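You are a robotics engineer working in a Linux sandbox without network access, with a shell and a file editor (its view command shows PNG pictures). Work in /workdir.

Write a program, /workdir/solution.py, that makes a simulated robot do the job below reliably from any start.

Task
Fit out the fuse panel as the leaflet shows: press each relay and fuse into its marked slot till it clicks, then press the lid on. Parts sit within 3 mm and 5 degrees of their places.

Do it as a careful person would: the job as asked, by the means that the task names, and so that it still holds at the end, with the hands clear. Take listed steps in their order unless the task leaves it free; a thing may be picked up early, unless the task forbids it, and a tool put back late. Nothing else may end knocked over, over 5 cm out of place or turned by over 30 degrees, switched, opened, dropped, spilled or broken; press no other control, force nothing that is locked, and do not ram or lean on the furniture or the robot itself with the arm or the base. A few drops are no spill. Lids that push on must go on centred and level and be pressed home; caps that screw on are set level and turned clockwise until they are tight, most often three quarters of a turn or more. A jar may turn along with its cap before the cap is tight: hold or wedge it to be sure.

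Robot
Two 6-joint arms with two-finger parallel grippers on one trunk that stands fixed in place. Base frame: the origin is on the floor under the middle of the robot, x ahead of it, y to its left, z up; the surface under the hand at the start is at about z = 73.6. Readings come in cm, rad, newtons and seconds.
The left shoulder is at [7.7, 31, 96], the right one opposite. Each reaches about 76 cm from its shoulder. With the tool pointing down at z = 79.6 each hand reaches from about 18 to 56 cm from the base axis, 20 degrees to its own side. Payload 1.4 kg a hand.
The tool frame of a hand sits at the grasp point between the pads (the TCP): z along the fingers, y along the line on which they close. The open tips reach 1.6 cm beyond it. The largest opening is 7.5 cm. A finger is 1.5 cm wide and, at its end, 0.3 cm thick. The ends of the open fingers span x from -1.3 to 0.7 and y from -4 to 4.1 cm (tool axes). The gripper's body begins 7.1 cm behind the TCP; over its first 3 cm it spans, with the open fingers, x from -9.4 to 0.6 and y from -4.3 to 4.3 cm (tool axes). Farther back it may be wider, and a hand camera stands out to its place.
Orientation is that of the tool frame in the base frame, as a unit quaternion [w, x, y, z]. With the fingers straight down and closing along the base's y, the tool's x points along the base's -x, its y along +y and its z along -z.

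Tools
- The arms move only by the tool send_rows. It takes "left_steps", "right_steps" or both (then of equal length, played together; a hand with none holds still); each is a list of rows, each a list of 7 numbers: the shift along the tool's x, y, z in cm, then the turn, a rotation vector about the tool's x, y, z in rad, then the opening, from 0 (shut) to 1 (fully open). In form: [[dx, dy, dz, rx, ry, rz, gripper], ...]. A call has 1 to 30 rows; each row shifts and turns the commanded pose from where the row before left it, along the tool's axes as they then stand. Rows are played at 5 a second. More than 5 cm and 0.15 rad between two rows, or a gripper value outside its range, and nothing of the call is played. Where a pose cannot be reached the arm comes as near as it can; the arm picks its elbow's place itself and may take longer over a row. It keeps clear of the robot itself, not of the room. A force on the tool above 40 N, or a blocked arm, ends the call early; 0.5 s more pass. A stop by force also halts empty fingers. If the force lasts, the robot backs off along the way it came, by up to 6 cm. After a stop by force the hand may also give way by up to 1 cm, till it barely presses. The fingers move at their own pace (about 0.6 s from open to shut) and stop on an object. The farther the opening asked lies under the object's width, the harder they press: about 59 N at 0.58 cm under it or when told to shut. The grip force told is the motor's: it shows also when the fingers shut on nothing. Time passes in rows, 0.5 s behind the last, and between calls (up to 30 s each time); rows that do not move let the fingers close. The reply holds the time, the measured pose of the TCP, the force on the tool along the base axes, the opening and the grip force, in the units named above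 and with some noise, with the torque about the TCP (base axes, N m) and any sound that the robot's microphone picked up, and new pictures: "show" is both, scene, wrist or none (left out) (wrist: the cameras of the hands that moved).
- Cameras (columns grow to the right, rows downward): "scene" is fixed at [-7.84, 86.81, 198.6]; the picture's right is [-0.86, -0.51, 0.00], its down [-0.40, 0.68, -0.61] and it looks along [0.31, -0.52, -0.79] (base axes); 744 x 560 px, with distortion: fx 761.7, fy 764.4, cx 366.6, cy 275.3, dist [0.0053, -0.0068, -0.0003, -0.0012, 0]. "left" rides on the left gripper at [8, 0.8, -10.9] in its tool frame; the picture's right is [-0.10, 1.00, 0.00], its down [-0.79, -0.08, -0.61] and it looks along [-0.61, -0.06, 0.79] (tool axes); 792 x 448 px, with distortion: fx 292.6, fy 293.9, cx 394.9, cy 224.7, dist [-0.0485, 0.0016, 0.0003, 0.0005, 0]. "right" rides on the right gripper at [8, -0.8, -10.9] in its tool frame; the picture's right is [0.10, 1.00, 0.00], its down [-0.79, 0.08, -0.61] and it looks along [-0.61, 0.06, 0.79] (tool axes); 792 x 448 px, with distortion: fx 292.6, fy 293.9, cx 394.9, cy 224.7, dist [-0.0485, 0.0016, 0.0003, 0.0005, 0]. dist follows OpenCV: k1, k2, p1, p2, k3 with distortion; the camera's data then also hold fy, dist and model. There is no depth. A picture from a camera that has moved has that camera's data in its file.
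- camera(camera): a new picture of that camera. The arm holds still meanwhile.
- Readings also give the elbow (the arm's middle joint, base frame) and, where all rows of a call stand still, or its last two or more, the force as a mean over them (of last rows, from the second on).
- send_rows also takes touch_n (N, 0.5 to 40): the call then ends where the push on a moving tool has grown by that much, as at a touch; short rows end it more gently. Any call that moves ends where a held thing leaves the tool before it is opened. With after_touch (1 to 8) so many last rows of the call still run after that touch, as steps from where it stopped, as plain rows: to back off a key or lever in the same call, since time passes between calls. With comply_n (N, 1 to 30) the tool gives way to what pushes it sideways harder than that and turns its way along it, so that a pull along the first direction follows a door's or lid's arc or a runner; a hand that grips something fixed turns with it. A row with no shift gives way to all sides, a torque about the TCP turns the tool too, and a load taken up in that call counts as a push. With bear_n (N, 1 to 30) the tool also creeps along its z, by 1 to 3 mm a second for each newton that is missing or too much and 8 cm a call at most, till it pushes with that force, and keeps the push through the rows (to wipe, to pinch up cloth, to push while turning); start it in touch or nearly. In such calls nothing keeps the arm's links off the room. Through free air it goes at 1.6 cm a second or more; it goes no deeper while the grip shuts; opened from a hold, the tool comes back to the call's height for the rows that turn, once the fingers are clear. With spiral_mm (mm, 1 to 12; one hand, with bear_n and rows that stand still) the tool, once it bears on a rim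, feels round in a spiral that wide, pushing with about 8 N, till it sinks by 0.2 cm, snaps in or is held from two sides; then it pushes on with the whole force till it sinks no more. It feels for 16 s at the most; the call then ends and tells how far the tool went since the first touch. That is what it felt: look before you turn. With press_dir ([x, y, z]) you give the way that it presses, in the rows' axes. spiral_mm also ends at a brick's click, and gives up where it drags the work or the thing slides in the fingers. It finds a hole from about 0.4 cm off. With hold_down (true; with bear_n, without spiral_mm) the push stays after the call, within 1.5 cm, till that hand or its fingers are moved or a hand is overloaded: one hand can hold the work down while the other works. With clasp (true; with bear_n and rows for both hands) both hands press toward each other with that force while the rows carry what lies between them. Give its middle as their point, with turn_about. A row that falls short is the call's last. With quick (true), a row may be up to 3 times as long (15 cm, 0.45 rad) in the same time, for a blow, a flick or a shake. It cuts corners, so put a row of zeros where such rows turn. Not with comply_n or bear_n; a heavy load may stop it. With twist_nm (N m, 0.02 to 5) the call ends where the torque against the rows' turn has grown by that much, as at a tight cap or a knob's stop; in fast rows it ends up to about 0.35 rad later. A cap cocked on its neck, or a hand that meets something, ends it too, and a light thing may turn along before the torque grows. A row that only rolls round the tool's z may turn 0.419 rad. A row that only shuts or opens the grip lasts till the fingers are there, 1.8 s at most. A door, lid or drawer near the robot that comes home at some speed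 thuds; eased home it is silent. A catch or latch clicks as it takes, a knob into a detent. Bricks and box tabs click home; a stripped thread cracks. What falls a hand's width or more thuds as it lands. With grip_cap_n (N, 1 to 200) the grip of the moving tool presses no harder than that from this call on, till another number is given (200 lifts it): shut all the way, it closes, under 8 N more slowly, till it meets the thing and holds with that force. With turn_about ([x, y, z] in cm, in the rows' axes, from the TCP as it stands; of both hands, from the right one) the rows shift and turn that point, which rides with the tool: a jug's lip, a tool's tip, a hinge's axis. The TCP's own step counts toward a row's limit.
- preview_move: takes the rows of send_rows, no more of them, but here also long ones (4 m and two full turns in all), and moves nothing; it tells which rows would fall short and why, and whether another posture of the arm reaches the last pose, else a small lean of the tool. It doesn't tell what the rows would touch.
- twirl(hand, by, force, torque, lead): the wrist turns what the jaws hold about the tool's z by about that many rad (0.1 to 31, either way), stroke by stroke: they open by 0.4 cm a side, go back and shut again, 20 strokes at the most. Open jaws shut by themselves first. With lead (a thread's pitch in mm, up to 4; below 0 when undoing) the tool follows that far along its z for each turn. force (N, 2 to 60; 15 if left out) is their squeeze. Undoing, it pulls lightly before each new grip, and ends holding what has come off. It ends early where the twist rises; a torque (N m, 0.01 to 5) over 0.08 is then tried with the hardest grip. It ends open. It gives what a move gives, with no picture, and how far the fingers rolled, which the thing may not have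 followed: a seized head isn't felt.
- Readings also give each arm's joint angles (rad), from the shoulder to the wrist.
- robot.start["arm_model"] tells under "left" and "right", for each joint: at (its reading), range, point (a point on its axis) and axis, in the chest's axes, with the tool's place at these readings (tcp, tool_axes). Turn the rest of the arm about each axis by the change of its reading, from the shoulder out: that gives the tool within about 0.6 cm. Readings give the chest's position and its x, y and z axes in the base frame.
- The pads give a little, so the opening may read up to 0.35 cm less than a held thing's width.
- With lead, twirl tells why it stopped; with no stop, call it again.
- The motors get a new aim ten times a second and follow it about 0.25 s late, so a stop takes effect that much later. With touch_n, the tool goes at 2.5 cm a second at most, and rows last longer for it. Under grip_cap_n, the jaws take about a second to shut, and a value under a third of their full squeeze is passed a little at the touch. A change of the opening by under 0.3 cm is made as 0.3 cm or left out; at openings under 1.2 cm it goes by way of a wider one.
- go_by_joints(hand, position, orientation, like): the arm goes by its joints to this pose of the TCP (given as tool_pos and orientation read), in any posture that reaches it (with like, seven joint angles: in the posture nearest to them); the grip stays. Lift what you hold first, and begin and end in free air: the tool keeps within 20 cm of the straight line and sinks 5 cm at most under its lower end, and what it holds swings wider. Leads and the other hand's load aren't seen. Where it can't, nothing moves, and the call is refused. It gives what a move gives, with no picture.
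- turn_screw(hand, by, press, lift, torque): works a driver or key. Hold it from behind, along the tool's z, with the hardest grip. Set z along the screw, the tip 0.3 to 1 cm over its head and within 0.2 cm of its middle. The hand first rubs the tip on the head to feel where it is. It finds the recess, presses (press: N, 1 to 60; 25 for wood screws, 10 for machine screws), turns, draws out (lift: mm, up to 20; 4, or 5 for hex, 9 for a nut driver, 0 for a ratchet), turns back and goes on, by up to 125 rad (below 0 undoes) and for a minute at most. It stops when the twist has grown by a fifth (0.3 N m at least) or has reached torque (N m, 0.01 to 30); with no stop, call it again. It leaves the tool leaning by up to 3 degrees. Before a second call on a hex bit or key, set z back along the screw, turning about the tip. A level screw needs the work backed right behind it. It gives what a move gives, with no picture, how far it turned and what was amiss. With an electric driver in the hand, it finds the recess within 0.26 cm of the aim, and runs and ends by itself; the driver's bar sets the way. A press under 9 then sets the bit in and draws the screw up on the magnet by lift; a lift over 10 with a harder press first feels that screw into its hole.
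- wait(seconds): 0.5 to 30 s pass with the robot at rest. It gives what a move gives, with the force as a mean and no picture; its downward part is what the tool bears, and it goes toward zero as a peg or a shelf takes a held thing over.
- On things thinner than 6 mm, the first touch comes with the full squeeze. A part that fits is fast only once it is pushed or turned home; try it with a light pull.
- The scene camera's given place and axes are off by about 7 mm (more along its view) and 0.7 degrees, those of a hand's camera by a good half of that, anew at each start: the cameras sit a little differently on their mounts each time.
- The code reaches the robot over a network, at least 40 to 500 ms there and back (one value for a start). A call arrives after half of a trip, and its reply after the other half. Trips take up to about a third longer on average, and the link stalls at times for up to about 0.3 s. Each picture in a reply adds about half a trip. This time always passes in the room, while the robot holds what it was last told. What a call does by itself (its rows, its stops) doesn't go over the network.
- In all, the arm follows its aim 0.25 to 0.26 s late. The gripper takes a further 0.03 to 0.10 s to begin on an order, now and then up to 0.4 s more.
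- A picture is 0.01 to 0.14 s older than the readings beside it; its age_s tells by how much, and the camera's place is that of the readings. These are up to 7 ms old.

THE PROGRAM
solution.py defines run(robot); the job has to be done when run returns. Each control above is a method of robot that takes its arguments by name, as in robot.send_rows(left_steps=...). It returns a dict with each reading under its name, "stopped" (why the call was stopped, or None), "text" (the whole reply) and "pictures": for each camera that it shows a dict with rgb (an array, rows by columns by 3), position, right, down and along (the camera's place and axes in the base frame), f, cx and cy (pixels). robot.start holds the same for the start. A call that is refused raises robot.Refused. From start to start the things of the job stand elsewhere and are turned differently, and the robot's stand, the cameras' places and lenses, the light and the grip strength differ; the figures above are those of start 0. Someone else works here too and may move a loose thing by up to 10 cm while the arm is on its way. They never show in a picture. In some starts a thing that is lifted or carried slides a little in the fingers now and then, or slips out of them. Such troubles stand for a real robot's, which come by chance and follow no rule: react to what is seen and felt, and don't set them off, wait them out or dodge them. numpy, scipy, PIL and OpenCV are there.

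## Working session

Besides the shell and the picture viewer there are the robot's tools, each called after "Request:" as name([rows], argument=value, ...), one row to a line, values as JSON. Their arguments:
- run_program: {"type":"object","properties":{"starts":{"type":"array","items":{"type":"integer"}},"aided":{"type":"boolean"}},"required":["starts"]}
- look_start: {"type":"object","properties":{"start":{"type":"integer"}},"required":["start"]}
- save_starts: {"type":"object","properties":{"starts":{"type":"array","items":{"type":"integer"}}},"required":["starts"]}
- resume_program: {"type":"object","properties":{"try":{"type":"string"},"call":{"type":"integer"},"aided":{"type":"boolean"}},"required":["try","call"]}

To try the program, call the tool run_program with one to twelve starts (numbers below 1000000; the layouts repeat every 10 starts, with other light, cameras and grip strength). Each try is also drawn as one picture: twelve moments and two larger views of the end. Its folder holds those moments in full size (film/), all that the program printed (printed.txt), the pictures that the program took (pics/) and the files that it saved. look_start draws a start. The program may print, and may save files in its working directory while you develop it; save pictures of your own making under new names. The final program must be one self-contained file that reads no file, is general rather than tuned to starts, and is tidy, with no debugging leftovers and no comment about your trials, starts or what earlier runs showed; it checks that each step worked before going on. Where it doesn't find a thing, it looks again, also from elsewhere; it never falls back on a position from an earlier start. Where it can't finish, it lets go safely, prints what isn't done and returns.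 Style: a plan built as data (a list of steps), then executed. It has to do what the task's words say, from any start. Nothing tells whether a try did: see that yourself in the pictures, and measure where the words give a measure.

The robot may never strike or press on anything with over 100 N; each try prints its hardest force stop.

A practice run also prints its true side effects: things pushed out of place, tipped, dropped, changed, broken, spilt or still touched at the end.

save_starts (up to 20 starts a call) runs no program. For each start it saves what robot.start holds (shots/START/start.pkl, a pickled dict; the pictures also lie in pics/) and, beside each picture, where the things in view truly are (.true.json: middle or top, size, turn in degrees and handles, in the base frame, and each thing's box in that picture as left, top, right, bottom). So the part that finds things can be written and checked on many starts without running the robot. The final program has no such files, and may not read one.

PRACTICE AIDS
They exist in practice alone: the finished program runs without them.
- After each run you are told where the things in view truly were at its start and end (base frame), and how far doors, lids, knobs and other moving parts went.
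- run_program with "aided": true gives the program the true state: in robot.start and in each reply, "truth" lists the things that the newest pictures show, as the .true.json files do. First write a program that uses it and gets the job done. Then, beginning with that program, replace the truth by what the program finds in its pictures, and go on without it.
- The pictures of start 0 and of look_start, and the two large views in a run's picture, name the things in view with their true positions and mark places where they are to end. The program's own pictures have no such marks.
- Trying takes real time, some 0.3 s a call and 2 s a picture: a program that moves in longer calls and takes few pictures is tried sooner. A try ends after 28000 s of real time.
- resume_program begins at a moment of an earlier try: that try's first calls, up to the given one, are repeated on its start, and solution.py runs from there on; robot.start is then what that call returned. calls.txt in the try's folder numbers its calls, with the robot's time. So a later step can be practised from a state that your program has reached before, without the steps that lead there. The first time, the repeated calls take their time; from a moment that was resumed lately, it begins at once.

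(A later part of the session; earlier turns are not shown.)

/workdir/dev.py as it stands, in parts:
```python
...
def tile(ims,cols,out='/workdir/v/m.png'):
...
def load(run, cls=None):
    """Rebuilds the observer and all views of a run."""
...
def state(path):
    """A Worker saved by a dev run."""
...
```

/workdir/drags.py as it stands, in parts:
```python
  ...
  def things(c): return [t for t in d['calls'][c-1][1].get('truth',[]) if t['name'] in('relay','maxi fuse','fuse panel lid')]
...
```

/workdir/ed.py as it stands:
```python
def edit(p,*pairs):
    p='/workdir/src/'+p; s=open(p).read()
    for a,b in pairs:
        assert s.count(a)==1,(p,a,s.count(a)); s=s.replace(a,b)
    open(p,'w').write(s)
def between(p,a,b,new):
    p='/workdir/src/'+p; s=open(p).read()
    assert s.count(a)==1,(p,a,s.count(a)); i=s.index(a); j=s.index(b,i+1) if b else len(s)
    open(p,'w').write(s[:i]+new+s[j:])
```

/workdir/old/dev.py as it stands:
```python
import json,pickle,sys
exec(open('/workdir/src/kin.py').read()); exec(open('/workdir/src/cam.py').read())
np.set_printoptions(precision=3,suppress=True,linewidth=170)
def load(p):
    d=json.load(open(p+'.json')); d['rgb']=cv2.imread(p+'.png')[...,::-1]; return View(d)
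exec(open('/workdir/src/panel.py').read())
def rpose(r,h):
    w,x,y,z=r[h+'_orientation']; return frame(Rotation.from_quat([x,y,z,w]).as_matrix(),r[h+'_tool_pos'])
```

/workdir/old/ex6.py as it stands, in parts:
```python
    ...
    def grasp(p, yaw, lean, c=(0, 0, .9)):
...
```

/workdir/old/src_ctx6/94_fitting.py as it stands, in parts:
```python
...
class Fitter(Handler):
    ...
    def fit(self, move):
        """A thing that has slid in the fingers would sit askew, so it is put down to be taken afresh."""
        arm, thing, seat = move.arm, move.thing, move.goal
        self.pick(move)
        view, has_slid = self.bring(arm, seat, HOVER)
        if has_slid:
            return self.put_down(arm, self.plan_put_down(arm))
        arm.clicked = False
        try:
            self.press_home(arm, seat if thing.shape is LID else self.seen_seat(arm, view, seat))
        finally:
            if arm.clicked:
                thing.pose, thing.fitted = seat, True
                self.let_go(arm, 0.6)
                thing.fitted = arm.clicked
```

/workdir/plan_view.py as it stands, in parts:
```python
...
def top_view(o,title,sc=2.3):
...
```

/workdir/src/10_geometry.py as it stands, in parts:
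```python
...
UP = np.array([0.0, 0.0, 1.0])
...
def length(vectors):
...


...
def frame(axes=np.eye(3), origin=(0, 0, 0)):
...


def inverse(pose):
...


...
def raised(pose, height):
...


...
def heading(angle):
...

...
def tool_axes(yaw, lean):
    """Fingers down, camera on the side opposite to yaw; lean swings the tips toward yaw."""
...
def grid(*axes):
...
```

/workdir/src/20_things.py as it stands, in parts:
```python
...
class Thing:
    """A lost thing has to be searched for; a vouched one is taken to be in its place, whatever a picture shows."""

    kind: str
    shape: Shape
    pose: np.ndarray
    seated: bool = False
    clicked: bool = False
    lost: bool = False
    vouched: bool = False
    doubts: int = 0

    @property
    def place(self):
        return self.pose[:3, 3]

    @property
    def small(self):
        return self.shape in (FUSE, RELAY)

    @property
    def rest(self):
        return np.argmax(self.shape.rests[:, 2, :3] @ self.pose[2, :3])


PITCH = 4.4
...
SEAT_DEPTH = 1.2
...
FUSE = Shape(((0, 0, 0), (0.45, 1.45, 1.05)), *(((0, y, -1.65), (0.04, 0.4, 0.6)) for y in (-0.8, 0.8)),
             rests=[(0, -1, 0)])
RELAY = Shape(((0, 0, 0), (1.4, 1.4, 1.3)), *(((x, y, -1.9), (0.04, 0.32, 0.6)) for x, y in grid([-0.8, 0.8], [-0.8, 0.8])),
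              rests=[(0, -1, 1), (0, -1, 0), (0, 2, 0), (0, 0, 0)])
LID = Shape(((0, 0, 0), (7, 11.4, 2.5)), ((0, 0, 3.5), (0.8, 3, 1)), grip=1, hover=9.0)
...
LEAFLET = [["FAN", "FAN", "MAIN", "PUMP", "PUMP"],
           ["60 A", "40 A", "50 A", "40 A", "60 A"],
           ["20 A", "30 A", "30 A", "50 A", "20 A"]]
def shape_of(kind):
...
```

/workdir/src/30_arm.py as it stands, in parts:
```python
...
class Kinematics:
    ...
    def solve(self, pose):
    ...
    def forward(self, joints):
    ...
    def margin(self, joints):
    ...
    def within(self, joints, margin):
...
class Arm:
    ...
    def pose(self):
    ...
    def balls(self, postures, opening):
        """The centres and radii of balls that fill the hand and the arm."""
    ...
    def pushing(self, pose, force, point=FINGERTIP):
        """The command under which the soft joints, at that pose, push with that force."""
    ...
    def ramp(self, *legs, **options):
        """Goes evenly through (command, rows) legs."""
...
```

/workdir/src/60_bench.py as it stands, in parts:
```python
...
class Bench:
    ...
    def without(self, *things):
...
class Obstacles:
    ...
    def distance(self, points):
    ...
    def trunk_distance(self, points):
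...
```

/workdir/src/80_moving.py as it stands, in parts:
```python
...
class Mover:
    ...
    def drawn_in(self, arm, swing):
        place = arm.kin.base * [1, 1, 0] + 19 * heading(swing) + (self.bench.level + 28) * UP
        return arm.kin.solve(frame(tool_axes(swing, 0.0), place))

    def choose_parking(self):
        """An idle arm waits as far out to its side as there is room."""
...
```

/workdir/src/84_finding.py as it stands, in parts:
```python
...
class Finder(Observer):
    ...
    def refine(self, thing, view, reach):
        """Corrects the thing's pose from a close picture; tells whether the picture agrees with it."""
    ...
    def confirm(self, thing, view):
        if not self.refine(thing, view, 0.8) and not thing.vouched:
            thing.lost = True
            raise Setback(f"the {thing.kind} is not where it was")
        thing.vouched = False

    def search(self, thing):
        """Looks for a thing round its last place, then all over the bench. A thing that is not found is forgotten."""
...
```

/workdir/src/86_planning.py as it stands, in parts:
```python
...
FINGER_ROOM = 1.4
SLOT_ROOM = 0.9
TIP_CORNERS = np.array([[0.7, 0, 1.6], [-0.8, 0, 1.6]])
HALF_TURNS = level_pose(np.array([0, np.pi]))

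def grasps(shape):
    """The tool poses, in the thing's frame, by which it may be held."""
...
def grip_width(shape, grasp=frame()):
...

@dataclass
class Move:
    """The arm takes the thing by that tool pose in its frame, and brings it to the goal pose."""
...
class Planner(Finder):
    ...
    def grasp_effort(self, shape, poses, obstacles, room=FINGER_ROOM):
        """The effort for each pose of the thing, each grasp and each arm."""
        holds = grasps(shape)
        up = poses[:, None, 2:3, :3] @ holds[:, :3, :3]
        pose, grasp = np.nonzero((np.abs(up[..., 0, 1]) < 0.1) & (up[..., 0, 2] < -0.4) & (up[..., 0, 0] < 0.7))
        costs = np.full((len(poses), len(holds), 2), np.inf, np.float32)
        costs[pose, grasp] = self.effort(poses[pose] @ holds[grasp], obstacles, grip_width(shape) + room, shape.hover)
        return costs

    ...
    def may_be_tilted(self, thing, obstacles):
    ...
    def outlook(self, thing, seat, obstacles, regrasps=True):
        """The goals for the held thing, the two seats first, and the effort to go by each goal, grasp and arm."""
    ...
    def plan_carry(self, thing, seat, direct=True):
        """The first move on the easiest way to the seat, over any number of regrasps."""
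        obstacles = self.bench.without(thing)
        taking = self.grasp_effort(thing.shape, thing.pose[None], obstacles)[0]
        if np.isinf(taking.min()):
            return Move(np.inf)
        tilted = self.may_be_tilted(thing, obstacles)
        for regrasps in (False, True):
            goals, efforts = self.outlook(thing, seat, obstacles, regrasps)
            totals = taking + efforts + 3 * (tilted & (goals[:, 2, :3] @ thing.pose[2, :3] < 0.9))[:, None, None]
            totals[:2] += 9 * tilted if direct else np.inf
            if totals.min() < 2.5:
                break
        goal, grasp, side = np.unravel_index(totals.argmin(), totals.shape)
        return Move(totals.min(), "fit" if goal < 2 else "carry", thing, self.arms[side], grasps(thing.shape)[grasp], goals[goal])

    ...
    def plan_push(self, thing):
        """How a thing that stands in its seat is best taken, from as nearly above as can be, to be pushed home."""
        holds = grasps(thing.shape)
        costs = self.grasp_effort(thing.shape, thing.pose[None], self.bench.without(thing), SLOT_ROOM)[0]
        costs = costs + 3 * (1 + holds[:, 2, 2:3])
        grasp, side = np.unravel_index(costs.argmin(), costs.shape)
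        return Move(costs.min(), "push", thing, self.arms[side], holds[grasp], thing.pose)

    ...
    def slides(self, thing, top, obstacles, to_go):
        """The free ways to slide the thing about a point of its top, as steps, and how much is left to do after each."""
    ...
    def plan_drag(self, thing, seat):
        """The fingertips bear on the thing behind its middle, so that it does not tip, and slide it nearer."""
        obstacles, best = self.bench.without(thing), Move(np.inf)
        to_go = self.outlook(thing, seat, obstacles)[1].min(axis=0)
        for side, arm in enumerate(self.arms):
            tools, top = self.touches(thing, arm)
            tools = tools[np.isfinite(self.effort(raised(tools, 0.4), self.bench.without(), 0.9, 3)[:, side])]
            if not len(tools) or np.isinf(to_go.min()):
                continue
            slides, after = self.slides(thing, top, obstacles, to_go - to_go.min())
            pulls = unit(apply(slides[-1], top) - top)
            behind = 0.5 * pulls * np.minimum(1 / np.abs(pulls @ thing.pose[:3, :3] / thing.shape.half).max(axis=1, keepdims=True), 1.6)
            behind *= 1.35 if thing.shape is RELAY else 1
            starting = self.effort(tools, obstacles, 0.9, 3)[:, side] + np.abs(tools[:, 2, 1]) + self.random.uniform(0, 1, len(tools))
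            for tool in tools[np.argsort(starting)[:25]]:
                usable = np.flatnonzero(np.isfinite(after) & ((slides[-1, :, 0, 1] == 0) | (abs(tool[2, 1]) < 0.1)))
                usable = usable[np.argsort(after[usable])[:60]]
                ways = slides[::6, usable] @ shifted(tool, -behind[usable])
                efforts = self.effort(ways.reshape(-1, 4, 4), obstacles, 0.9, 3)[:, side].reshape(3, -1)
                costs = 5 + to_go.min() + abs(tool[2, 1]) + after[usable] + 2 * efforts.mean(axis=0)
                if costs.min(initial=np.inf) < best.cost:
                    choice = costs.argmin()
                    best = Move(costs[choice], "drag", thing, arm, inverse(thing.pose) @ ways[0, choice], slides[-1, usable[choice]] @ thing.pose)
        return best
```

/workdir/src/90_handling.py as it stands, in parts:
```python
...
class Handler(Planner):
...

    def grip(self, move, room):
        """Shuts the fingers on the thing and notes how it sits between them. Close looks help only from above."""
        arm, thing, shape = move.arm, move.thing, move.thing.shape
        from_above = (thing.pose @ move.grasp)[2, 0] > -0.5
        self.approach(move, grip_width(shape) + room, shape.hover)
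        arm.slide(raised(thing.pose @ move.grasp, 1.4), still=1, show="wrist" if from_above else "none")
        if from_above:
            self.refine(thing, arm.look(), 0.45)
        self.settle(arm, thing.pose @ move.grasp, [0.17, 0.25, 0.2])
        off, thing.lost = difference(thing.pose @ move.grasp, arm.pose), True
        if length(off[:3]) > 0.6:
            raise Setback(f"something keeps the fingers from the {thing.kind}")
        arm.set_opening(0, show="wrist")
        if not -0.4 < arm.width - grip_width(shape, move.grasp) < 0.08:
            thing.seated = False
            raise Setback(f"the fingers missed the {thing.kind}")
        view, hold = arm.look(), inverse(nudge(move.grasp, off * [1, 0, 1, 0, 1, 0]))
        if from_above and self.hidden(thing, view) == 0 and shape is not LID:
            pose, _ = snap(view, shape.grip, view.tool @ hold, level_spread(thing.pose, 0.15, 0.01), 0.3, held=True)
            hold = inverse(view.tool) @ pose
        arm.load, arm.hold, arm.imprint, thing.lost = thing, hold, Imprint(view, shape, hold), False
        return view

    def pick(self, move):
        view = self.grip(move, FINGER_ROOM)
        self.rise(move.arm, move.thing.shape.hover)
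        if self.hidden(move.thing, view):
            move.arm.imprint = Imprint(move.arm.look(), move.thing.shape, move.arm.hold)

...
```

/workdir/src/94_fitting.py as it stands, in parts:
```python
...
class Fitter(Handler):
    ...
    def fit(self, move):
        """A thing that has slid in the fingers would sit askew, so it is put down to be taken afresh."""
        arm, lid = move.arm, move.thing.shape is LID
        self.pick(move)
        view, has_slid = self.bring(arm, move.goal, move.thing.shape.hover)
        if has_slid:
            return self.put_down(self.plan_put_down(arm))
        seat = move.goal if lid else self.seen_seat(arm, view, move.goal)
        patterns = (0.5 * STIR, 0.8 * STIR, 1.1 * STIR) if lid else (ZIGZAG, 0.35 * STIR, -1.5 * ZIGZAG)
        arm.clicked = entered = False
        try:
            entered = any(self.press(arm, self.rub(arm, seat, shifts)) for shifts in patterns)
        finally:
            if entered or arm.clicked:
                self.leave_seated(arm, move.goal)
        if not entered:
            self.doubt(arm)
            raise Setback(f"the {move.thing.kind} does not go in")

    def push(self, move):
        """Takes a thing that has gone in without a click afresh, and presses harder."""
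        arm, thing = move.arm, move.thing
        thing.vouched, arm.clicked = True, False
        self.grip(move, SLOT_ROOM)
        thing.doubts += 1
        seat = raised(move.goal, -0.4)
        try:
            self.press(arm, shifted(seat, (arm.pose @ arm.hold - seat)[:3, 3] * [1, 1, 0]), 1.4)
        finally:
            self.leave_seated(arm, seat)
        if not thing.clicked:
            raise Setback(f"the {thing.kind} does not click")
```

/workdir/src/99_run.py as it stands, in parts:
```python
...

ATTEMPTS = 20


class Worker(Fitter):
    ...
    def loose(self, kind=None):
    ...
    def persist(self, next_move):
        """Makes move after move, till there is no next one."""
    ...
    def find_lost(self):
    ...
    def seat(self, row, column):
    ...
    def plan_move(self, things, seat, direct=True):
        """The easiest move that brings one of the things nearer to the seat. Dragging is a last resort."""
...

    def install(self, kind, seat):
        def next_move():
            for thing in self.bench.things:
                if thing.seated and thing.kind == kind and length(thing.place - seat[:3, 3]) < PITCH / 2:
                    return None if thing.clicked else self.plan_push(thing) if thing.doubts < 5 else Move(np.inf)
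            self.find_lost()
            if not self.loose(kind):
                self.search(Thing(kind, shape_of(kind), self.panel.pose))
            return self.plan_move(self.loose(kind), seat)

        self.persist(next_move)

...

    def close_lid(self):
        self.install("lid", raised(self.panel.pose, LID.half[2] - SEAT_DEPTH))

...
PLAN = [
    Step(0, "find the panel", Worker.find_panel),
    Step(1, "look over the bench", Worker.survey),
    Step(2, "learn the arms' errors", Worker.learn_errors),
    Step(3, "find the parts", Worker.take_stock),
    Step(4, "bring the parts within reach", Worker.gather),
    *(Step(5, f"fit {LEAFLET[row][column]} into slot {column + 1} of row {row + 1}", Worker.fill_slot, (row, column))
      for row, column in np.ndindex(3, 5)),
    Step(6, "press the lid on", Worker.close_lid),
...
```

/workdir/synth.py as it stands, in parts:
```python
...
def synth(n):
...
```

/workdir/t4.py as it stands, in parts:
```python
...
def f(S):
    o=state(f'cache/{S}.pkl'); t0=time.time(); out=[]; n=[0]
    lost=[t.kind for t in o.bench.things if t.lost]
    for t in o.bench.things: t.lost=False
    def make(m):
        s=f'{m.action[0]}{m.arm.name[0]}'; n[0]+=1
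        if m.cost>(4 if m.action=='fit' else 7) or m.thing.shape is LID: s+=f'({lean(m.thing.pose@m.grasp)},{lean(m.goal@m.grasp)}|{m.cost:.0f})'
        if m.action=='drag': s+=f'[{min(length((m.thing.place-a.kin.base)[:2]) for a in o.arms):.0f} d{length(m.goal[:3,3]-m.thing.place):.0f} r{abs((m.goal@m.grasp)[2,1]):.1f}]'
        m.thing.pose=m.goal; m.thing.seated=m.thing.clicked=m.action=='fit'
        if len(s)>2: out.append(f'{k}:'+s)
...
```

View /workdir/v/m.png

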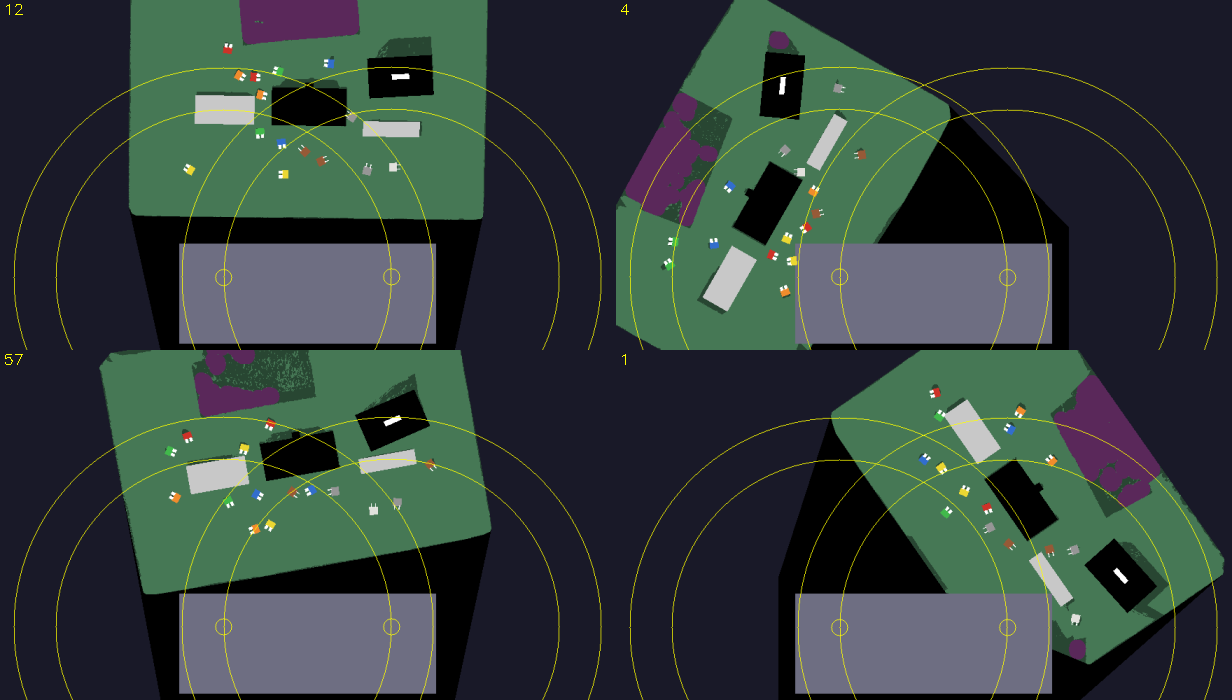

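```bash
cd /workdir
cat > /tmp/a.py <<'E'
from ed import *
edit('80_moving.py',("return arm.kin.solve(frame(tool_axes(swing, 0.0), place))","return arm.kin.within(arm.kin.solve(frame(tool_axes(swing, 0.0), place)), 0.12)"))
edit('86_planning.py',("""                    choice = costs.argmin()
                    best = Move(costs[choice], "drag", thing, arm, inverse(thing.pose) @ ways[0, choice], slides[-1, usable[choice]] @ thing.pose)
""","""                    goals = slides[:, usable[costs.argmin()]] @ thing.pose
                    goals = goals[thing.small | (length(goals[:, :3, 3] - thing.place) < LID_STROKE)]
                    best = Move(costs.min(), "drag", thing, arm, inverse(thing.pose) @ ways[0, costs.argmin()], goals[-1])
"""),("SLOT_ROOM = 0.9\n","SLOT_ROOM = 0.9\nLID_STROKE = 3.0  # So short that the fingertips stay on the lid even if it does not follow them.\n"))
edit('20_things.py',("    doubts: int = 0\n","    doubts: int = 0\n    slides: int = 0\n"))
edit('94_fitting.py',("""        if has_slid:
""","""        move.thing.slides += has_slid
        if has_slid and move.thing.slides < 5:
"""))
E
python3 - < /tmp/a.py
cat > why.py <<'E'
"""why.py start row col: what blocks each grasp at a slot"""
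from dev import *
def lean(T): return round(np.degrees(np.arctan2(-T[2,0],-T[2,2])))
def filled(W,row,col):
    W.bench.things=[t for t in W.bench.things if not t.small]
    for r,c in np.ndindex(3,5):
        if (r,c)<(row,col): W.bench.things.append(Thing(LEAFLET[r][c],shape_of(LEAFLET[r][c]),W.seat(r,c),True))
if __name__=='__main__':
  W=state(f'cache/{sys.argv[1]}.pkl')
  for rc in sys.argv[2:]:
    row,col=int(rc[0]),int(rc[1]); filled(W,row,col); sh=FUSE if row else RELAY; ob=W.bench.without(); out=[]
    for g in grasps(sh):
        T=W.seat(row,col)@g
        if T[2,2]>-.3: continue
        for a in W.arms:
            q=a.kin.solve(raised(T,np.array([0,5.]))); m=a.kin.margin(q); c,r=a.balls(q,grip_width(sh)+.3)
            d=ob.distance(c)-r; tr=ob.trunk_distance(c)-np.clip(r+.4,2,3.9); tr[:,-7:-4]=9
            ab=(c[0,:,2]-r-.5*(r>1.5)).min()-W.bench.level; miss=length((a.kin.forward(q[0])-T)[:3,3])
            out.append((min(m.min()*20-miss,d.min(),tr.min(),ab),f"{a.name[0]} lean {lean(T)} q{q[0]} m{m} miss {miss:.1f} above {ab:.1f} things {d.min():.1f}#{d.min(0).argmin()} trunk {tr.min(1).round(1)}#{tr.min(0).argmin()}"))
    print('slot',rc,W.seat(row,col)[:3,3])
    for s,l in sorted(out,reverse=True)[:5]: print('  ',l)
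E
python3 why.py 4 10 11 20 21 22; python3 why.py 57 01 02 03; python3 why.py 12 02
```

```text
slot 10 [24.57 60.05 80.15]
   l lean 12 q[ 1.02  0.44  1.73  0.78  0.02 -0.03] m[1.02 0.84] miss 0.0 above 5.0 things 0.9#0 trunk [4.1 8.4]#39
   l lean 24 q[ 1.01  0.28  1.99  0.46  0.03 -0.03] m[0.83 0.92] miss 0.0 above 4.9 things 0.8#0 trunk [0.9 5.3]#39
   l lean 0 q[ 1.02  0.63  1.43  1.09  0.02 -0.03] m[0.71 0.54] miss 0.0 above 5.1 things 0.6#3 trunk [7.6 9. ]#39
   l lean -12 q[ 1.02  0.86  1.1   1.41  0.01 -0.03] m[0.39 0.23] miss 0.0 above 5.0 things 0.2#3 trunk [9. 9.]#41
   l lean 34 q[ 1.01  0.19  2.19  0.18  0.04 -0.03] m[0.63 0.72] miss 0.0 above 4.8 things 0.7#0 trunk [-1.2  2.6]#39
slot 11 [28.39 57.87 80.15]
   l lean 12 q[ 0.89  0.45  1.71  0.79  0.05 -0.15] m[1.01 0.83] miss 0.0 above 5.0 things 0.9#0 trunk [4.7 8.8]#39
   l lean 24 q[ 0.88  0.3   1.96  0.47  0.09 -0.16] m[0.85 0.94] miss 0.0 above 4.9 things 0.8#0 trunk [2.  5.8]#39
   l lean 0 q[ 0.91  0.64  1.41  1.1   0.02 -0.14] m[0.7  0.53] miss 0.0 above 5.1 things 0.7#2 trunk [8. 9.]#39
   l lean 34 q[ 0.86  0.21  2.16  0.19  0.12 -0.15] m[0.65 0.74] miss 0.0 above 4.8 things 0.7#0 trunk [0.6 3.4]#39
   l lean 42 q[ 0.84  0.18  2.31 -0.06  0.15 -0.15] m[0.5  0.59] miss 0.0 above 4.7 things 0.6#0 trunk [0.3 1.6]#39
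slot 20 [22.39 56.23 80.15]
   l lean 0 q[ 1.02  0.49  1.67  1.    0.02 -0.03] m[0.8  0.62] miss 0.0 above 5.1 things 1.0#0 trunk [5.1 9. ]#39
   l lean 12 q[ 1.01  0.29  1.93  0.71  0.02 -0.04] m[0.88 0.88] miss 0.0 above 5.0 things 0.9#0 trunk [2.5 7.5]#39
   l lean -12 q[ 1.02  0.7   1.39  1.28  0.01 -0.03] m[0.52 0.36] miss 0.0 above 5.0 things 0.3#6 trunk [8. 9.]#39
   l lean -24 q[ 1.02  0.91  1.1   1.56  0.   -0.03] m[0.24 0.09] miss 0.0 above 4.9 things -0.0#22 trunk [9. 9.]#41
   l lean 24 q[ 1.01  0.14  2.17  0.42  0.03 -0.03] m[0.64 0.75] miss 0.0 above 4.9 things 0.8#0 trunk [-0.1  4.9]#39
slot 21 [26.21 54.05 80.15]
   l lean 0 q[ 0.89  0.5   1.65  1.    0.02 -0.16] m[0.79 0.61] miss 0.0 above 5.1 things 0.9#2 trunk [5.7 9. ]#39
   l lean 12 q[ 0.87  0.31  1.91  0.72  0.05 -0.17] m[0.9  0.87] miss 0.0 above 5.0 things 0.9#0 trunk [3.1 7.8]#39
   l lean 24 q[ 0.85  0.16  2.15  0.43  0.1  -0.18] m[0.67 0.77] miss 0.0 above 4.9 things 0.8#0 trunk [0.4 5.1]#39
   l lean -12 q[ 0.91  0.71  1.36  1.29 -0.01 -0.14] m[0.51 0.35] miss 0.0 above 5.0 things 0.3#19 trunk [8.4 9. ]#39
   l lean -24 q[ 0.92  0.93  1.08  1.57 -0.04 -0.13] m[0.23 0.09] miss 0.0 above 4.9 things -0.1#22 trunk [9. 9.]#41
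slot 22 [30.02 51.86 80.15]
   l lean 12 q[ 0.74  0.35  1.86  0.74  0.08 -0.3 ] m[0.95 0.86] miss 0.0 above 5.0 things 0.9#0 trunk [5.6 9. ]#39
   l lean 24 q[ 0.7   0.21  2.09  0.46  0.15 -0.32] m[0.72 0.82] miss 0.0 above 4.9 things 0.8#0 trunk [3.4 6.7]#39
   l lean 0 q[ 0.77  0.53  1.6   1.02  0.01 -0.28] m[0.78 0.6 ] miss 0.0 above 5.1 things 0.7#2 trunk [8.1 9. ]#39
   l lean 34 q[ 0.66  0.12  2.28  0.2   0.23 -0.32] m[0.54 0.64] miss 0.0 above 4.8 things 0.7#0 trunk [2.2 4.4]#39
   l lean 42 q[ 0.62  0.09  2.41 -0.03  0.29 -0.32] m[0.4 0.5] miss 0.0 above 4.7 things 0.6#0 trunk [1.9 2.8]#39
slot 01 [70.57  7.96 80.21]
   l lean 61 q[-0.44  1.25  0.65  0.29  0.53 -0.34] m[0.24 0.21] miss 0.0 above 1.1 things 0.4#0 trunk [9. 9.]#41
   l lean 57 q[-0.44  1.3   0.5   0.46  0.5  -0.37] m[0.14 0.09] miss 0.0 above 2.2 things 0.4#0 trunk [9. 9.]#41
   l lean 68 q[-0.46  1.22  0.82  0.02  0.58 -0.28] m[0.39 0.39] miss 0.0 above -0.7 things 0.5#0 trunk [9. 9.]#41
   l lean 53 q[-0.43  1.4   0.25  0.68  0.46 -0.4 ] m[ 0.03 -0.15] miss 0.0 above 3.3 things 0.4#0 trunk [9. 9.]#41
   r lean 68 q[ 0.62  1.63  0.    0.38 -0.4   0.19] m[-0.15 -0.15] miss 1.1 above -0.7 things 0.5#0 trunk [9. 9.]#41
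slot 02 [71.35  3.63 80.21]
   l lean 68 q[-0.52  1.38  0.49  0.21  0.63 -0.32] m[0.13 0.12] miss 0.0 above -0.7 things 0.5#0 trunk [9. 9.]#41
   r lean 68 q[ 0.55  1.47  0.33  0.2  -0.34  0.16] m[0.05 0.05] miss 0.0 above -0.7 things 0.5#0 trunk [9. 9.]#41
   l lean 61 q[-0.5   1.57  0.    0.65  0.58 -0.39] m[-0.15 -0.15] miss 0.1 above 1.1 things 0.4#0 trunk [9. 9.]#41
   r lean 61 q[ 0.54  1.58  0.    0.54 -0.31  0.2 ] m[-0.15 -0.15] miss 1.0 above 1.1 things 0.4#0 trunk [9. 9.]#41
   l lean 57 q[-0.49  1.54  0.    0.74  0.54 -0.42] m[-0.15 -0.15] miss 1.1 above 2.2 things 0.3#1 trunk [9. 9.]#41
slot 03 [72.12 -0.7  80.21]
   r lean 61 q[ 0.47  1.45  0.27  0.39 -0.25  0.16] m[0.03 0.01] miss 0.0 above 1.1 things 0.4#0 trunk [9. 9.]#41
   r lean 68 q[ 0.48  1.35  0.58  0.06 -0.27  0.13] m[0.19 0.19] miss 0.0 above -0.7 things 0.5#0 trunk [9. 9.]#41
   r lean 57 q[ 0.47  1.56  0.    0.63 -0.23  0.17] m[-0.15 -0.15] miss 0.7 above 2.2 things 0.4#0 trunk [9. 9.]#41
   l lean 68 q[-0.57  1.61  0.    0.49  0.68 -0.35] m[-0.15 -0.15] miss 1.5 above -0.7 things 0.0#0 trunk [9. 9.]#41
   r lean 53 q[ 0.46  1.54  0.    0.72 -0.22  0.19] m[-0.15 -0.15] miss 2.0 above 3.2 things 0.3#0 trunk [9. 9.]#41
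slot 02 [71.11 -0.55 80.42]
   r lean 68 q[ 0.53  1.37  0.52  0.14 -0.5   0.24] m[0.15 0.14] miss 0.0 above -0.7 things 0.5#0 trunk [9. 9.]#41
   l lean 68 q[-0.54  1.39  0.47  0.16  0.48 -0.22] m[0.12 0.11] miss 0.0 above -0.7 things 0.5#0 trunk [9. 9.]#41
   r lean 61 q[ 0.52  1.51  0.13  0.53 -0.46  0.29] m[-0.02 -0.15] miss 0.0 above 1.1 things 0.4#0 trunk [9. 9.]#41
   l lean 61 q[-0.53  1.57  0.    0.59  0.44 -0.28] m[-0.15 -0.15] miss 0.2 above 1.1 things 0.4#0 trunk [9. 9.]#41
   r lean 57 q[ 0.51  1.55  0.    0.69 -0.43  0.32] m[-0.15 -0.15] miss 1.0 above 2.2 things 0.4#0 trunk [9. 9.]#41
```

```bash
cd /workdir && cp -r src old/src_ctx7
cat > /tmp/a.py <<'E'
from ed import *
between('86_planning.py','def grasps(shape):','def grip_width','''def grasps(shape):
    """The tool poses, in the thing's frame, by which it may be held. Those that reach farthest hold it by the very tips."""
    pitches = np.radians([12, 24, 34, 42, 48, 53, 57, 61, 64, 68, 78, 90, 102, 115, 124, 130, 137])
    pitches = [*-pitches[:3], 0, *pitches[:10]] if shape is LID else [*-pitches, 0, *pitches]
    yaw, pitch = grid(np.arange(0, 4, 2 if shape is FUSE else 1) * np.pi / 2, pitches).T
    axes = tool_axes(yaw, pitch)
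    if shape is FUSE:
        tips = heading(yaw) * (np.sign(pitch) * (0.4 - 0.75 * np.abs(np.cos(pitch))))[:, None]
        return frame(axes, tips - axes @ TIP_CORNERS.mean(axis=0))
    return frame(axes, shape.grip[0] - axes[..., 2] * [1, 1, 1.4 if shape is LID else 1])


''')
E
python3 - < /tmp/a.py; sed -n 1,25p src/86_planning.py; cat ed.py; python3 why.py 57 01 02 03 | grep -E "slot|lean 6[14]"; python3 why.py 12 02 | grep -E "slot|lean 6[14]"
```

```text
# ---------------------------------------------------------------- planning

FINGER_ROOM = 1.4
SLOT_ROOM = 0.9
LID_STROKE = 3.0  # So short that the fingertips stay on the lid even if it does not follow them.
TIP_CORNERS = np.array([[0.7, 0, 1.6], [-0.8, 0, 1.6]])
HALF_TURNS = level_pose(np.array([0, np.pi]))


def grasps(shape):
    """The tool poses, in the thing's frame, by which it may be held. Those that reach farthest hold it by the very tips."""
    pitches = np.radians([12, 24, 34, 42, 48, 53, 57, 61, 64, 68, 78, 90, 102, 115, 124, 130, 137])
    pitches = [*-pitches[:3], 0, *pitches[:10]] if shape is LID else [*-pitches, 0, *pitches]
    yaw, pitch = grid(np.arange(0, 4, 2 if shape is FUSE else 1) * np.pi / 2, pitches).T
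    axes = tool_axes(yaw, pitch)
    if shape is FUSE:
        tips = heading(yaw) * (np.sign(pitch) * (0.4 - 0.75 * np.abs(np.cos(pitch))))[:, None]
        return frame(axes, tips - axes @ TIP_CORNERS.mean(axis=0))
    return frame(axes, shape.grip[0] - axes[..., 2] * [1, 1, 1.4 if shape is LID else 1])


def grip_width(shape, grasp=frame()):
    return 2 * shape.grip[1] @ np.abs(grasp[:3, 1])


def edit(p,*pairs):
    p='/workdir/src/'+p; s=open(p).read()
    for a,b in pairs:
        assert s.count(a)==1,(p,a,s.count(a)); s=s.replace(a,b)
    open(p,'w').write(s)
def between(p,a,b,new):
    p='/workdir/src/'+p; s=open(p).read()
    assert s.count(a)==1,(p,a,s.count(a)); i=s.index(a); j=s.index(b,i+1) if b else len(s)
    open(p,'w').write(s[:i]+new+s[j:])
slot 01 [70.57  7.96 80.21]
   l lean 61 q[-0.44  1.25  0.65  0.29  0.53 -0.34] m[0.24 0.21] miss 0.0 above 1.1 things 0.4#0 trunk [9. 9.]#41
   l lean 64 q[-0.45  1.23  0.73  0.17  0.55 -0.32] m[0.31 0.29] miss 0.0 above 0.3 things 0.4#0 trunk [9. 9.]#41
slot 02 [71.35  3.63 80.21]
   l lean 64 q[-0.51  1.43  0.32  0.41  0.6  -0.36] m[0.05 0.03] miss 0.0 above 0.3 things 0.4#0 trunk [9. 9.]#41
   l lean 61 q[-0.5   1.57  0.    0.65  0.58 -0.39] m[-0.15 -0.15] miss 0.1 above 1.1 things 0.4#0 trunk [9. 9.]#41
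   r lean 64 q[ 0.55  1.6   0.    0.47 -0.32  0.18] m[-0.15 -0.15] miss 0.2 above 0.3 things 0.4#0 trunk [9. 9.]#41
slot 03 [72.12 -0.7  80.21]
   r lean 64 q[ 0.48  1.39  0.44  0.23 -0.26  0.15] m[0.1  0.09] miss 0.0 above 0.3 things 0.4#0 trunk [9. 9.]#41
   r lean 61 q[ 0.47  1.45  0.27  0.39 -0.25  0.16] m[0.03 0.01] miss 0.0 above 1.1 things 0.4#0 trunk [9. 9.]#41
slot 02 [71.11 -0.55 80.42]
   r lean 64 q[ 0.53  1.42  0.37  0.33 -0.48  0.27] m[0.07 0.05] miss 0.0 above 0.3 things 0.4#0 trunk [9. 9.]#41
   l lean 64 q[-0.53  1.45  0.29  0.36  0.45 -0.25] m[0.04 0.02] miss 0.0 above 0.3 things 0.4#0 trunk [9. 9.]#41
   r lean 61 q[ 0.52  1.51  0.13  0.53 -0.46  0.29] m[-0.02 -0.15] miss 0.0 above 1.1 things 0.4#0 trunk [9. 9.]#41
```

```bash
cd /workdir && cat > /tmp/a.py <<'E'
from ed import *
edit('86_planning.py',("""    return frame(axes, shape.grip[0] - axes[..., 2] * [1, 1, 1.4 if shape is LID else 1])
""","""    short = np.interp(np.abs(pitch), np.radians([53, 64, 78]), [0, 0.6, 0])[:, None] * shape.grip[1] * [1, 1, 0]
    return frame(axes, shape.grip[0] - axes[..., 2] * (short + [1, 1, 1.4 if shape is LID else 1]))
"""),
("Those that reach farthest hold it by the very tips.","Those that reach farthest hold it short of its middle."),
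("""        taking = self.grasp_effort(thing.shape, thing.pose[None], obstacles)[0]
""","""        taking = self.grasp_effort(thing.shape, thing.pose[None], obstacles, finger_room(thing))[0]
"""),
("""        tilted = self.may_be_tilted(thing, obstacles)
""","""        tilted = self.may_be_tilted(thing, obstacles) and not thing.seated
"""),
("self.bench.without(thing), SLOT_ROOM)[0]","self.bench.without(thing), finger_room(thing))[0]"),
("""@dataclass
class Move:""","""def finger_room(thing):
    return SLOT_ROOM if thing.seated else FINGER_ROOM


@dataclass
class Move:"""))
edit('90_handling.py',("def grip(self, move, room):","def grip(self, move):"),("grip_width(shape) + room, shape.hover","grip_width(shape) + finger_room(thing), shape.hover"),
("""        view = self.grip(move, FINGER_ROOM)
""","""        view = self.grip(move)
        if move.thing.seated:
            self.pull_out(move.arm)
"""),
("""    def pick(self, move):
""","""    def pull_out(self, arm):
        \"\"\"Pulls harder and harder, till the held thing pops out of its slot.\"\"\"
        tool, arm.clicked = arm.pose, True
        arm.load.seated = arm.load.clicked = False
        for force in range(5, 30, 4):
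            if arm.clicked:
                arm.ramp((arm.pushing(raised(tool, 0.3), force * UP, arm.hold[:3, 3]), 3))

    def pick(self, move):
"""))
edit('94_fitting.py',("self.grip(move, SLOT_ROOM)","self.grip(move)"),("thing.vouched, arm.clicked = True, False","arm.clicked = False"),
("""        arm, lid = move.arm, move.thing.shape is LID
        self.pick(move)""","""        arm, lid, from_slot = move.arm, move.thing.shape is LID, move.thing.seated
        self.pick(move)"""),
("if has_slid and move.thing.slides < 5:","if has_slid and move.thing.slides < 5 and not from_slot:"))
edit('84_finding.py',("if not self.refine(thing, view, 0.8) and not thing.vouched:","if not self.refine(thing, view, 0.8) and not (thing.vouched or thing.seated):"))
between('99_run.py','    def install(self','    def close_lid','''    def occupant(self, seat):
        return next((thing for thing in self.bench.things if thing.seated and not thing.shape is LID
                     and length(thing.place - seat[:3, 3]) < PITCH / 2), None)

    def install(self, kind, seat, source=None):
        def next_move():
            for thing in self.bench.things:
                if thing.seated and thing.kind == kind and length(thing.place - seat[:3, 3]) < PITCH / 2:
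                    return None if thing.clicked else self.plan_push(thing) if thing.doubts < 5 else Move(np.inf)
            self.find_lost()
            if not self.loose(kind):
                self.search(Thing(kind, shape_of(kind), self.panel.pose))
            return self.plan_move(self.loose(kind), seat)

        self.persist(next_move)

    def fill_slot(self, row, column):
        self.install(LEAFLET[row][column], self.seat(row, column))

''')
between('99_run.py','    def occupant(self','    def close_lid','''    def occupant(self, kind, seat):
        return next((thing for thing in self.bench.things
                     if thing.seated and thing.kind == kind and length(thing.place - seat[:3, 3]) < PITCH / 2), None)

    def plan_install(self, kind, seat, twin=None):
        """The next move toward filling the seat, if any.

        Where the hand has no room at the seat for a fuse as it comes off the bench, the fuse goes into the other
        slot of its rating first and is taken from there anew.
        """
        thing = self.occupant(kind, seat)
        if thing:
            return None if thing.clicked else self.plan_push(thing) if thing.doubts < 5 else Move(np.inf)
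        self.find_lost()
        if not self.loose(kind):
            self.search(Thing(kind, shape_of(kind), self.panel.pose))
        if twin is not None and self.loose(kind) and np.isinf(self.outlook(self.loose(kind)[0], seat, self.bench.without())[1][2:]).all():
            return self.plan_install(kind, twin) or self.plan_carry(self.occupant(kind, twin), seat)
        return self.plan_move(self.loose(kind), seat)

    def fill_slot(self, row, column):
        """Also fills an earlier slot again that has given up its part for this one."""
        kind, seat = LEAFLET[row][column], self.seat(row, column)
        twin = next((slot for slot in SLOTS if LEAFLET[slot[0]][slot[1]] == kind and slot != (row, column)), None)
        self.persist(lambda: self.plan_install(kind, seat, twin and self.seat(*twin)))
        if twin and twin < (row, column):
            self.persist(lambda: self.plan_install(kind, self.seat(*twin)))

''')
edit('99_run.py',('''self.install("lid", raised(self.panel.pose, LID.half[2] - SEAT_DEPTH))''','''self.persist(lambda: self.plan_install("lid", raised(self.panel.pose, LID.half[2] - SEAT_DEPTH)))'''),
("for row, column in np.ndindex(3, 5)),","for row, column in SLOTS),"),("ATTEMPTS = 20\n","ATTEMPTS = 20\nSLOTS = list(np.ndindex(3, 5))\n"))
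E
python3 - < /tmp/a.py
python3 - <<'E'
import re
s=open('/workdir/t4.py').read()
s=s.replace("from dev import *","from synth import *").replace("o=state(f'cache/{S}.pkl');","o=synth(int(S[1:])) if S[0]=='s' else state(f'cache/{S}.pkl'); o.choose_parking();")
open('/workdir/t4.py','w').write(s)
E
timeout 560 python3 t4.py 4 57 12 s64 s79 s83 s80 s8 s28 s24
```

```text
4 34s 19 ['30 A', '30 A'] 34 moves 4:dl[20 d10 r0.0] 4:dl(-3,-3|7)[23 d10 r0.0] 4:dl(20,20|9)[67 d14 r0.7] 19:FAIL 20:fl(64,64|5)
57 50s 19 ['50 A'] 34 moves 4:dl(20,20|8)[66 d14 r0.7] 4:dl(25,25|9)[69 d14 r0.7] 6:FAIL 7:FAIL 8:cr(47,47|11) 8:cl(-42,48|9) 8:fr(-26,64|5) 9:dr(37,37|10)[60 d10 r0.0] 9:cr(-40,50|9) 18:FAIL 20:dr(25,25|17)[74 d2 r0.7] 20:dr(20,20|11)[73 d3 r0.7] 20:dr(25,25|12)[72 d2 r0.7] 20:fr(61,61|5)
s64 30s 19 [] 32 moves 4:dl(32,32|7)[55 d14 r0.0] 20:fr(57,57|3)
12 50s 19 ['30 A', '50 A'] 38 moves 4:dl(20,20|17)[66 d10 r0.7] 4:dl(37,37|11)[57 d1 r0.0] 4:dl(29,29|18)[72 d4 r0.8] 4:dl(20,20|17)[69 d14 r0.7] 4:dl(25,25|17)[68 d14 r0.7] 4:dl(25,25|9)[68 d14 r0.7] 4:dl(29,29|17)[72 d14 r0.8] 4:dl(25,25|17)[69 d10 r0.7] 4:dl(25,25|9)[68 d14 r0.7] 5:fl(53,53|4) 6:cr(42,42|10) 6:cl(48,-42|8) 7:cr(-37,53|8) 7:fr(-26,64|4) 8:cr(-40,50|7) 14:FAIL 17:FAIL 18:FAIL 20:fr(61,61|5)
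s79 25s 19 [] 33 moves 9:FAIL 20:fr(48,48|1)
s83 40s 19 [] 36 moves 4:dl[45 d4 r0.0] 4:dl[56 d10 r0.0] 4:dr(37,37|7)[59 d7 r0.0] 4:dr(17,17|8)[63 d10 r0.6] 4:dr(20,20|14)[64 d7 r0.7] 4:dl(29,29|8)[72 d14 r0.8] 20:fr(48,48|1)
s80 40s 19 [] 40 moves 4:dr(20,20|7)[67 d14 r0.7] 4:dr(20,20|16)[69 d10 r0.7] 4:dr(17,17|16)[64 d7 r0.6] 4:dr[58 d14 r0.0] 4:dr(20,20|16)[69 d7 r0.7] 4:dr(17,17|16)[64 d7 r0.6] 4:dr[57 d7 r0.0] 4:dr(25,25|12)[72 d7 r0.7] 4:dr(35,35|17)[74 d14 r0.8] 4:dr(37,37|8)[61 d10 r0.0] 18:FAIL 20:fr(57,57|2)
s8 46s 19 [] 29 moves 4:cr(42,42|11) 4:dl(37,37|8)[62 d14 r0.0] 4:dl(25,25|10)[71 d10 r0.7] 6:cl(48,-42|8) 7:cr(48,-42|9) 7:fr(-26,64|4) 8:cr(48,-42|7) 12:FAIL 14:FAIL 18:FAIL 19:FAIL 20:fr(61,61|4)
s28 44s 19 [] 29 moves 4:dl[60 d14 r0.0] 4:dr(37,37|11)[61 d2 r0.0] 4:dl(25,25|9)[70 d10 r0.7] 7:cr(48,-42|7) 8:cl(48,-42|8) 9:cl(48,-42|10) 9:cr(-42,48|7) 9:fl(-26,64|5) 12:FAIL 14:FAIL 18:FAIL 19:FAIL 20:cr(53,53|4) 20:fl(53,53|1)
s24 38s 19 [] 35 moves 4:dl(32,32|7)[58 d14 r0.0] 4:dl(37,37|8)[59 d10 r0.0] 20:dr(20,20|6)[73 d2 r0.7] 20:cr(64,64|5) 20:fl(34,34|1)
```

```bash
cd /workdir && cat > t9.py <<'E'
"""t9.py start:step ... : dry run up to the step, then explain"""
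from synth import *
from plan_view import top_view
from multiprocessing import Pool
cv2.setNumThreads(1)
def lean(T): return round(np.degrees(np.arctan2(-T[2,0],-T[2,2])))
def upto(S,K):
    o=synth(int(S[1:])) if S[0]=='s' else state(f'cache/{S}.pkl'); o.choose_parking()
    for t in o.bench.things: t.lost=False
    def make(m): m.thing.pose=m.goal; m.thing.seated=m.thing.clicked=m.action=='fit'
    o.make=make; o.search=lambda t:None
    for s in PLAN[4:K+1]:
        with suppress(Setback): s.action(o,*s.arguments)
    return o
def f(a):
    S,K=a.split(':'); K=int(K); o=upto(S,K); r,c=PLAN[K].arguments; out=a+'\n'
    for t in o.loose(LEAFLET[r][c]):
        ob=o.bench.without(t); G=grasps(t.shape); tk=o.grasp_effort(t.shape,t.pose[None],ob)[0]; goals,e=o.outlook(t,o.seat(r,c),ob)
        out+=f" {t.kind} {t.place} yaw {np.degrees(np.arctan2(-t.pose[1,2],-t.pose[0,2])):.0f} stops {len(goals)-2} at {len(np.unique(goals[2:,:2,3].round(),axis=0))} taking {[(int(g),int(s),lean(t.pose@G[g])) for g,s in np.argwhere(np.isfinite(tk))][:20]}\n  fit {np.unique(np.argwhere(np.isfinite(e[:2]))[:,1])} togo {np.unique(np.argwhere(np.isfinite(e))[:,1])}\n"
    print(out); return top_view(o,a,2.8)
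if __name__=='__main__':
    with Pool(2) as p: tile(p.map(f,sys.argv[1:],1),2)
E
python3 t9.py 4:19 57:6 57:7 s79:9
```

```text
4:19
 20 A [11.68 46.45 75.55] yaw 98 stops 352 at 22 taking []
  fit [ 0 17 18 19 20 21 22 23 24 25 26 35 52 53 54 55 56 57 58 59 60 61] togo [ 0  3  4  5  6  7  8  9 10 11 12 13 14 15 17 18 19 20 21 22 23 24 25 26 35 52 53 54 55 56 57 58 59 60 61 62 63 64 65 66 67 68 69]

57:6
 FAN [ 50.5  -32.04  76.31] yaw 175 stops 1408 at 22 taking [(64, 1, 0), (65, 1, 12), (66, 1, 25), (67, 1, 34), (68, 1, 40), (69, 1, 47)]
  fit [] togo []

57:7
 MAIN [ 47.43 -23.54  76.31] yaw 1 stops 1408 at 22 taking [(108, 1, 48), (109, 1, 42), (110, 1, 37), (111, 1, 33), (112, 1, 29), (113, 1, 26), (114, 1, 22), (115, 1, 12), (116, 1, 0), (117, 1, -12)]
  fit [] togo []

s79:9
 PUMP [ 17.28 -45.21  76.3 ] yaw -30 stops 1408 at 22 taking []
  fit [  0  17  18  19  20  21  22  23  24  25  26  35  36  37  38  52  53  54  55  56  70  87  88  89  90  91  92  93  94  95  96 105 106 107 108 122 123 124 125 126] togo [  0   1   2   3   4   5   6   7   8   9  10  11  12  13  14  15  16  17  18  19  20  21  22  23  24  25  26  35  36  37  38  50  51  52  53  54  55  56  57  58  59  60  61  62  63  64  65  66  67
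  68  69  70  71  72  73  85  86  87  88  89  90  91  92  93  94  95  96  97  98  99 100 101 102 103 104 105 106 107 108 109 110 111 112 113 114 115 116 117 118 119 120 121 122 123 124 125 126 127
 128]
```

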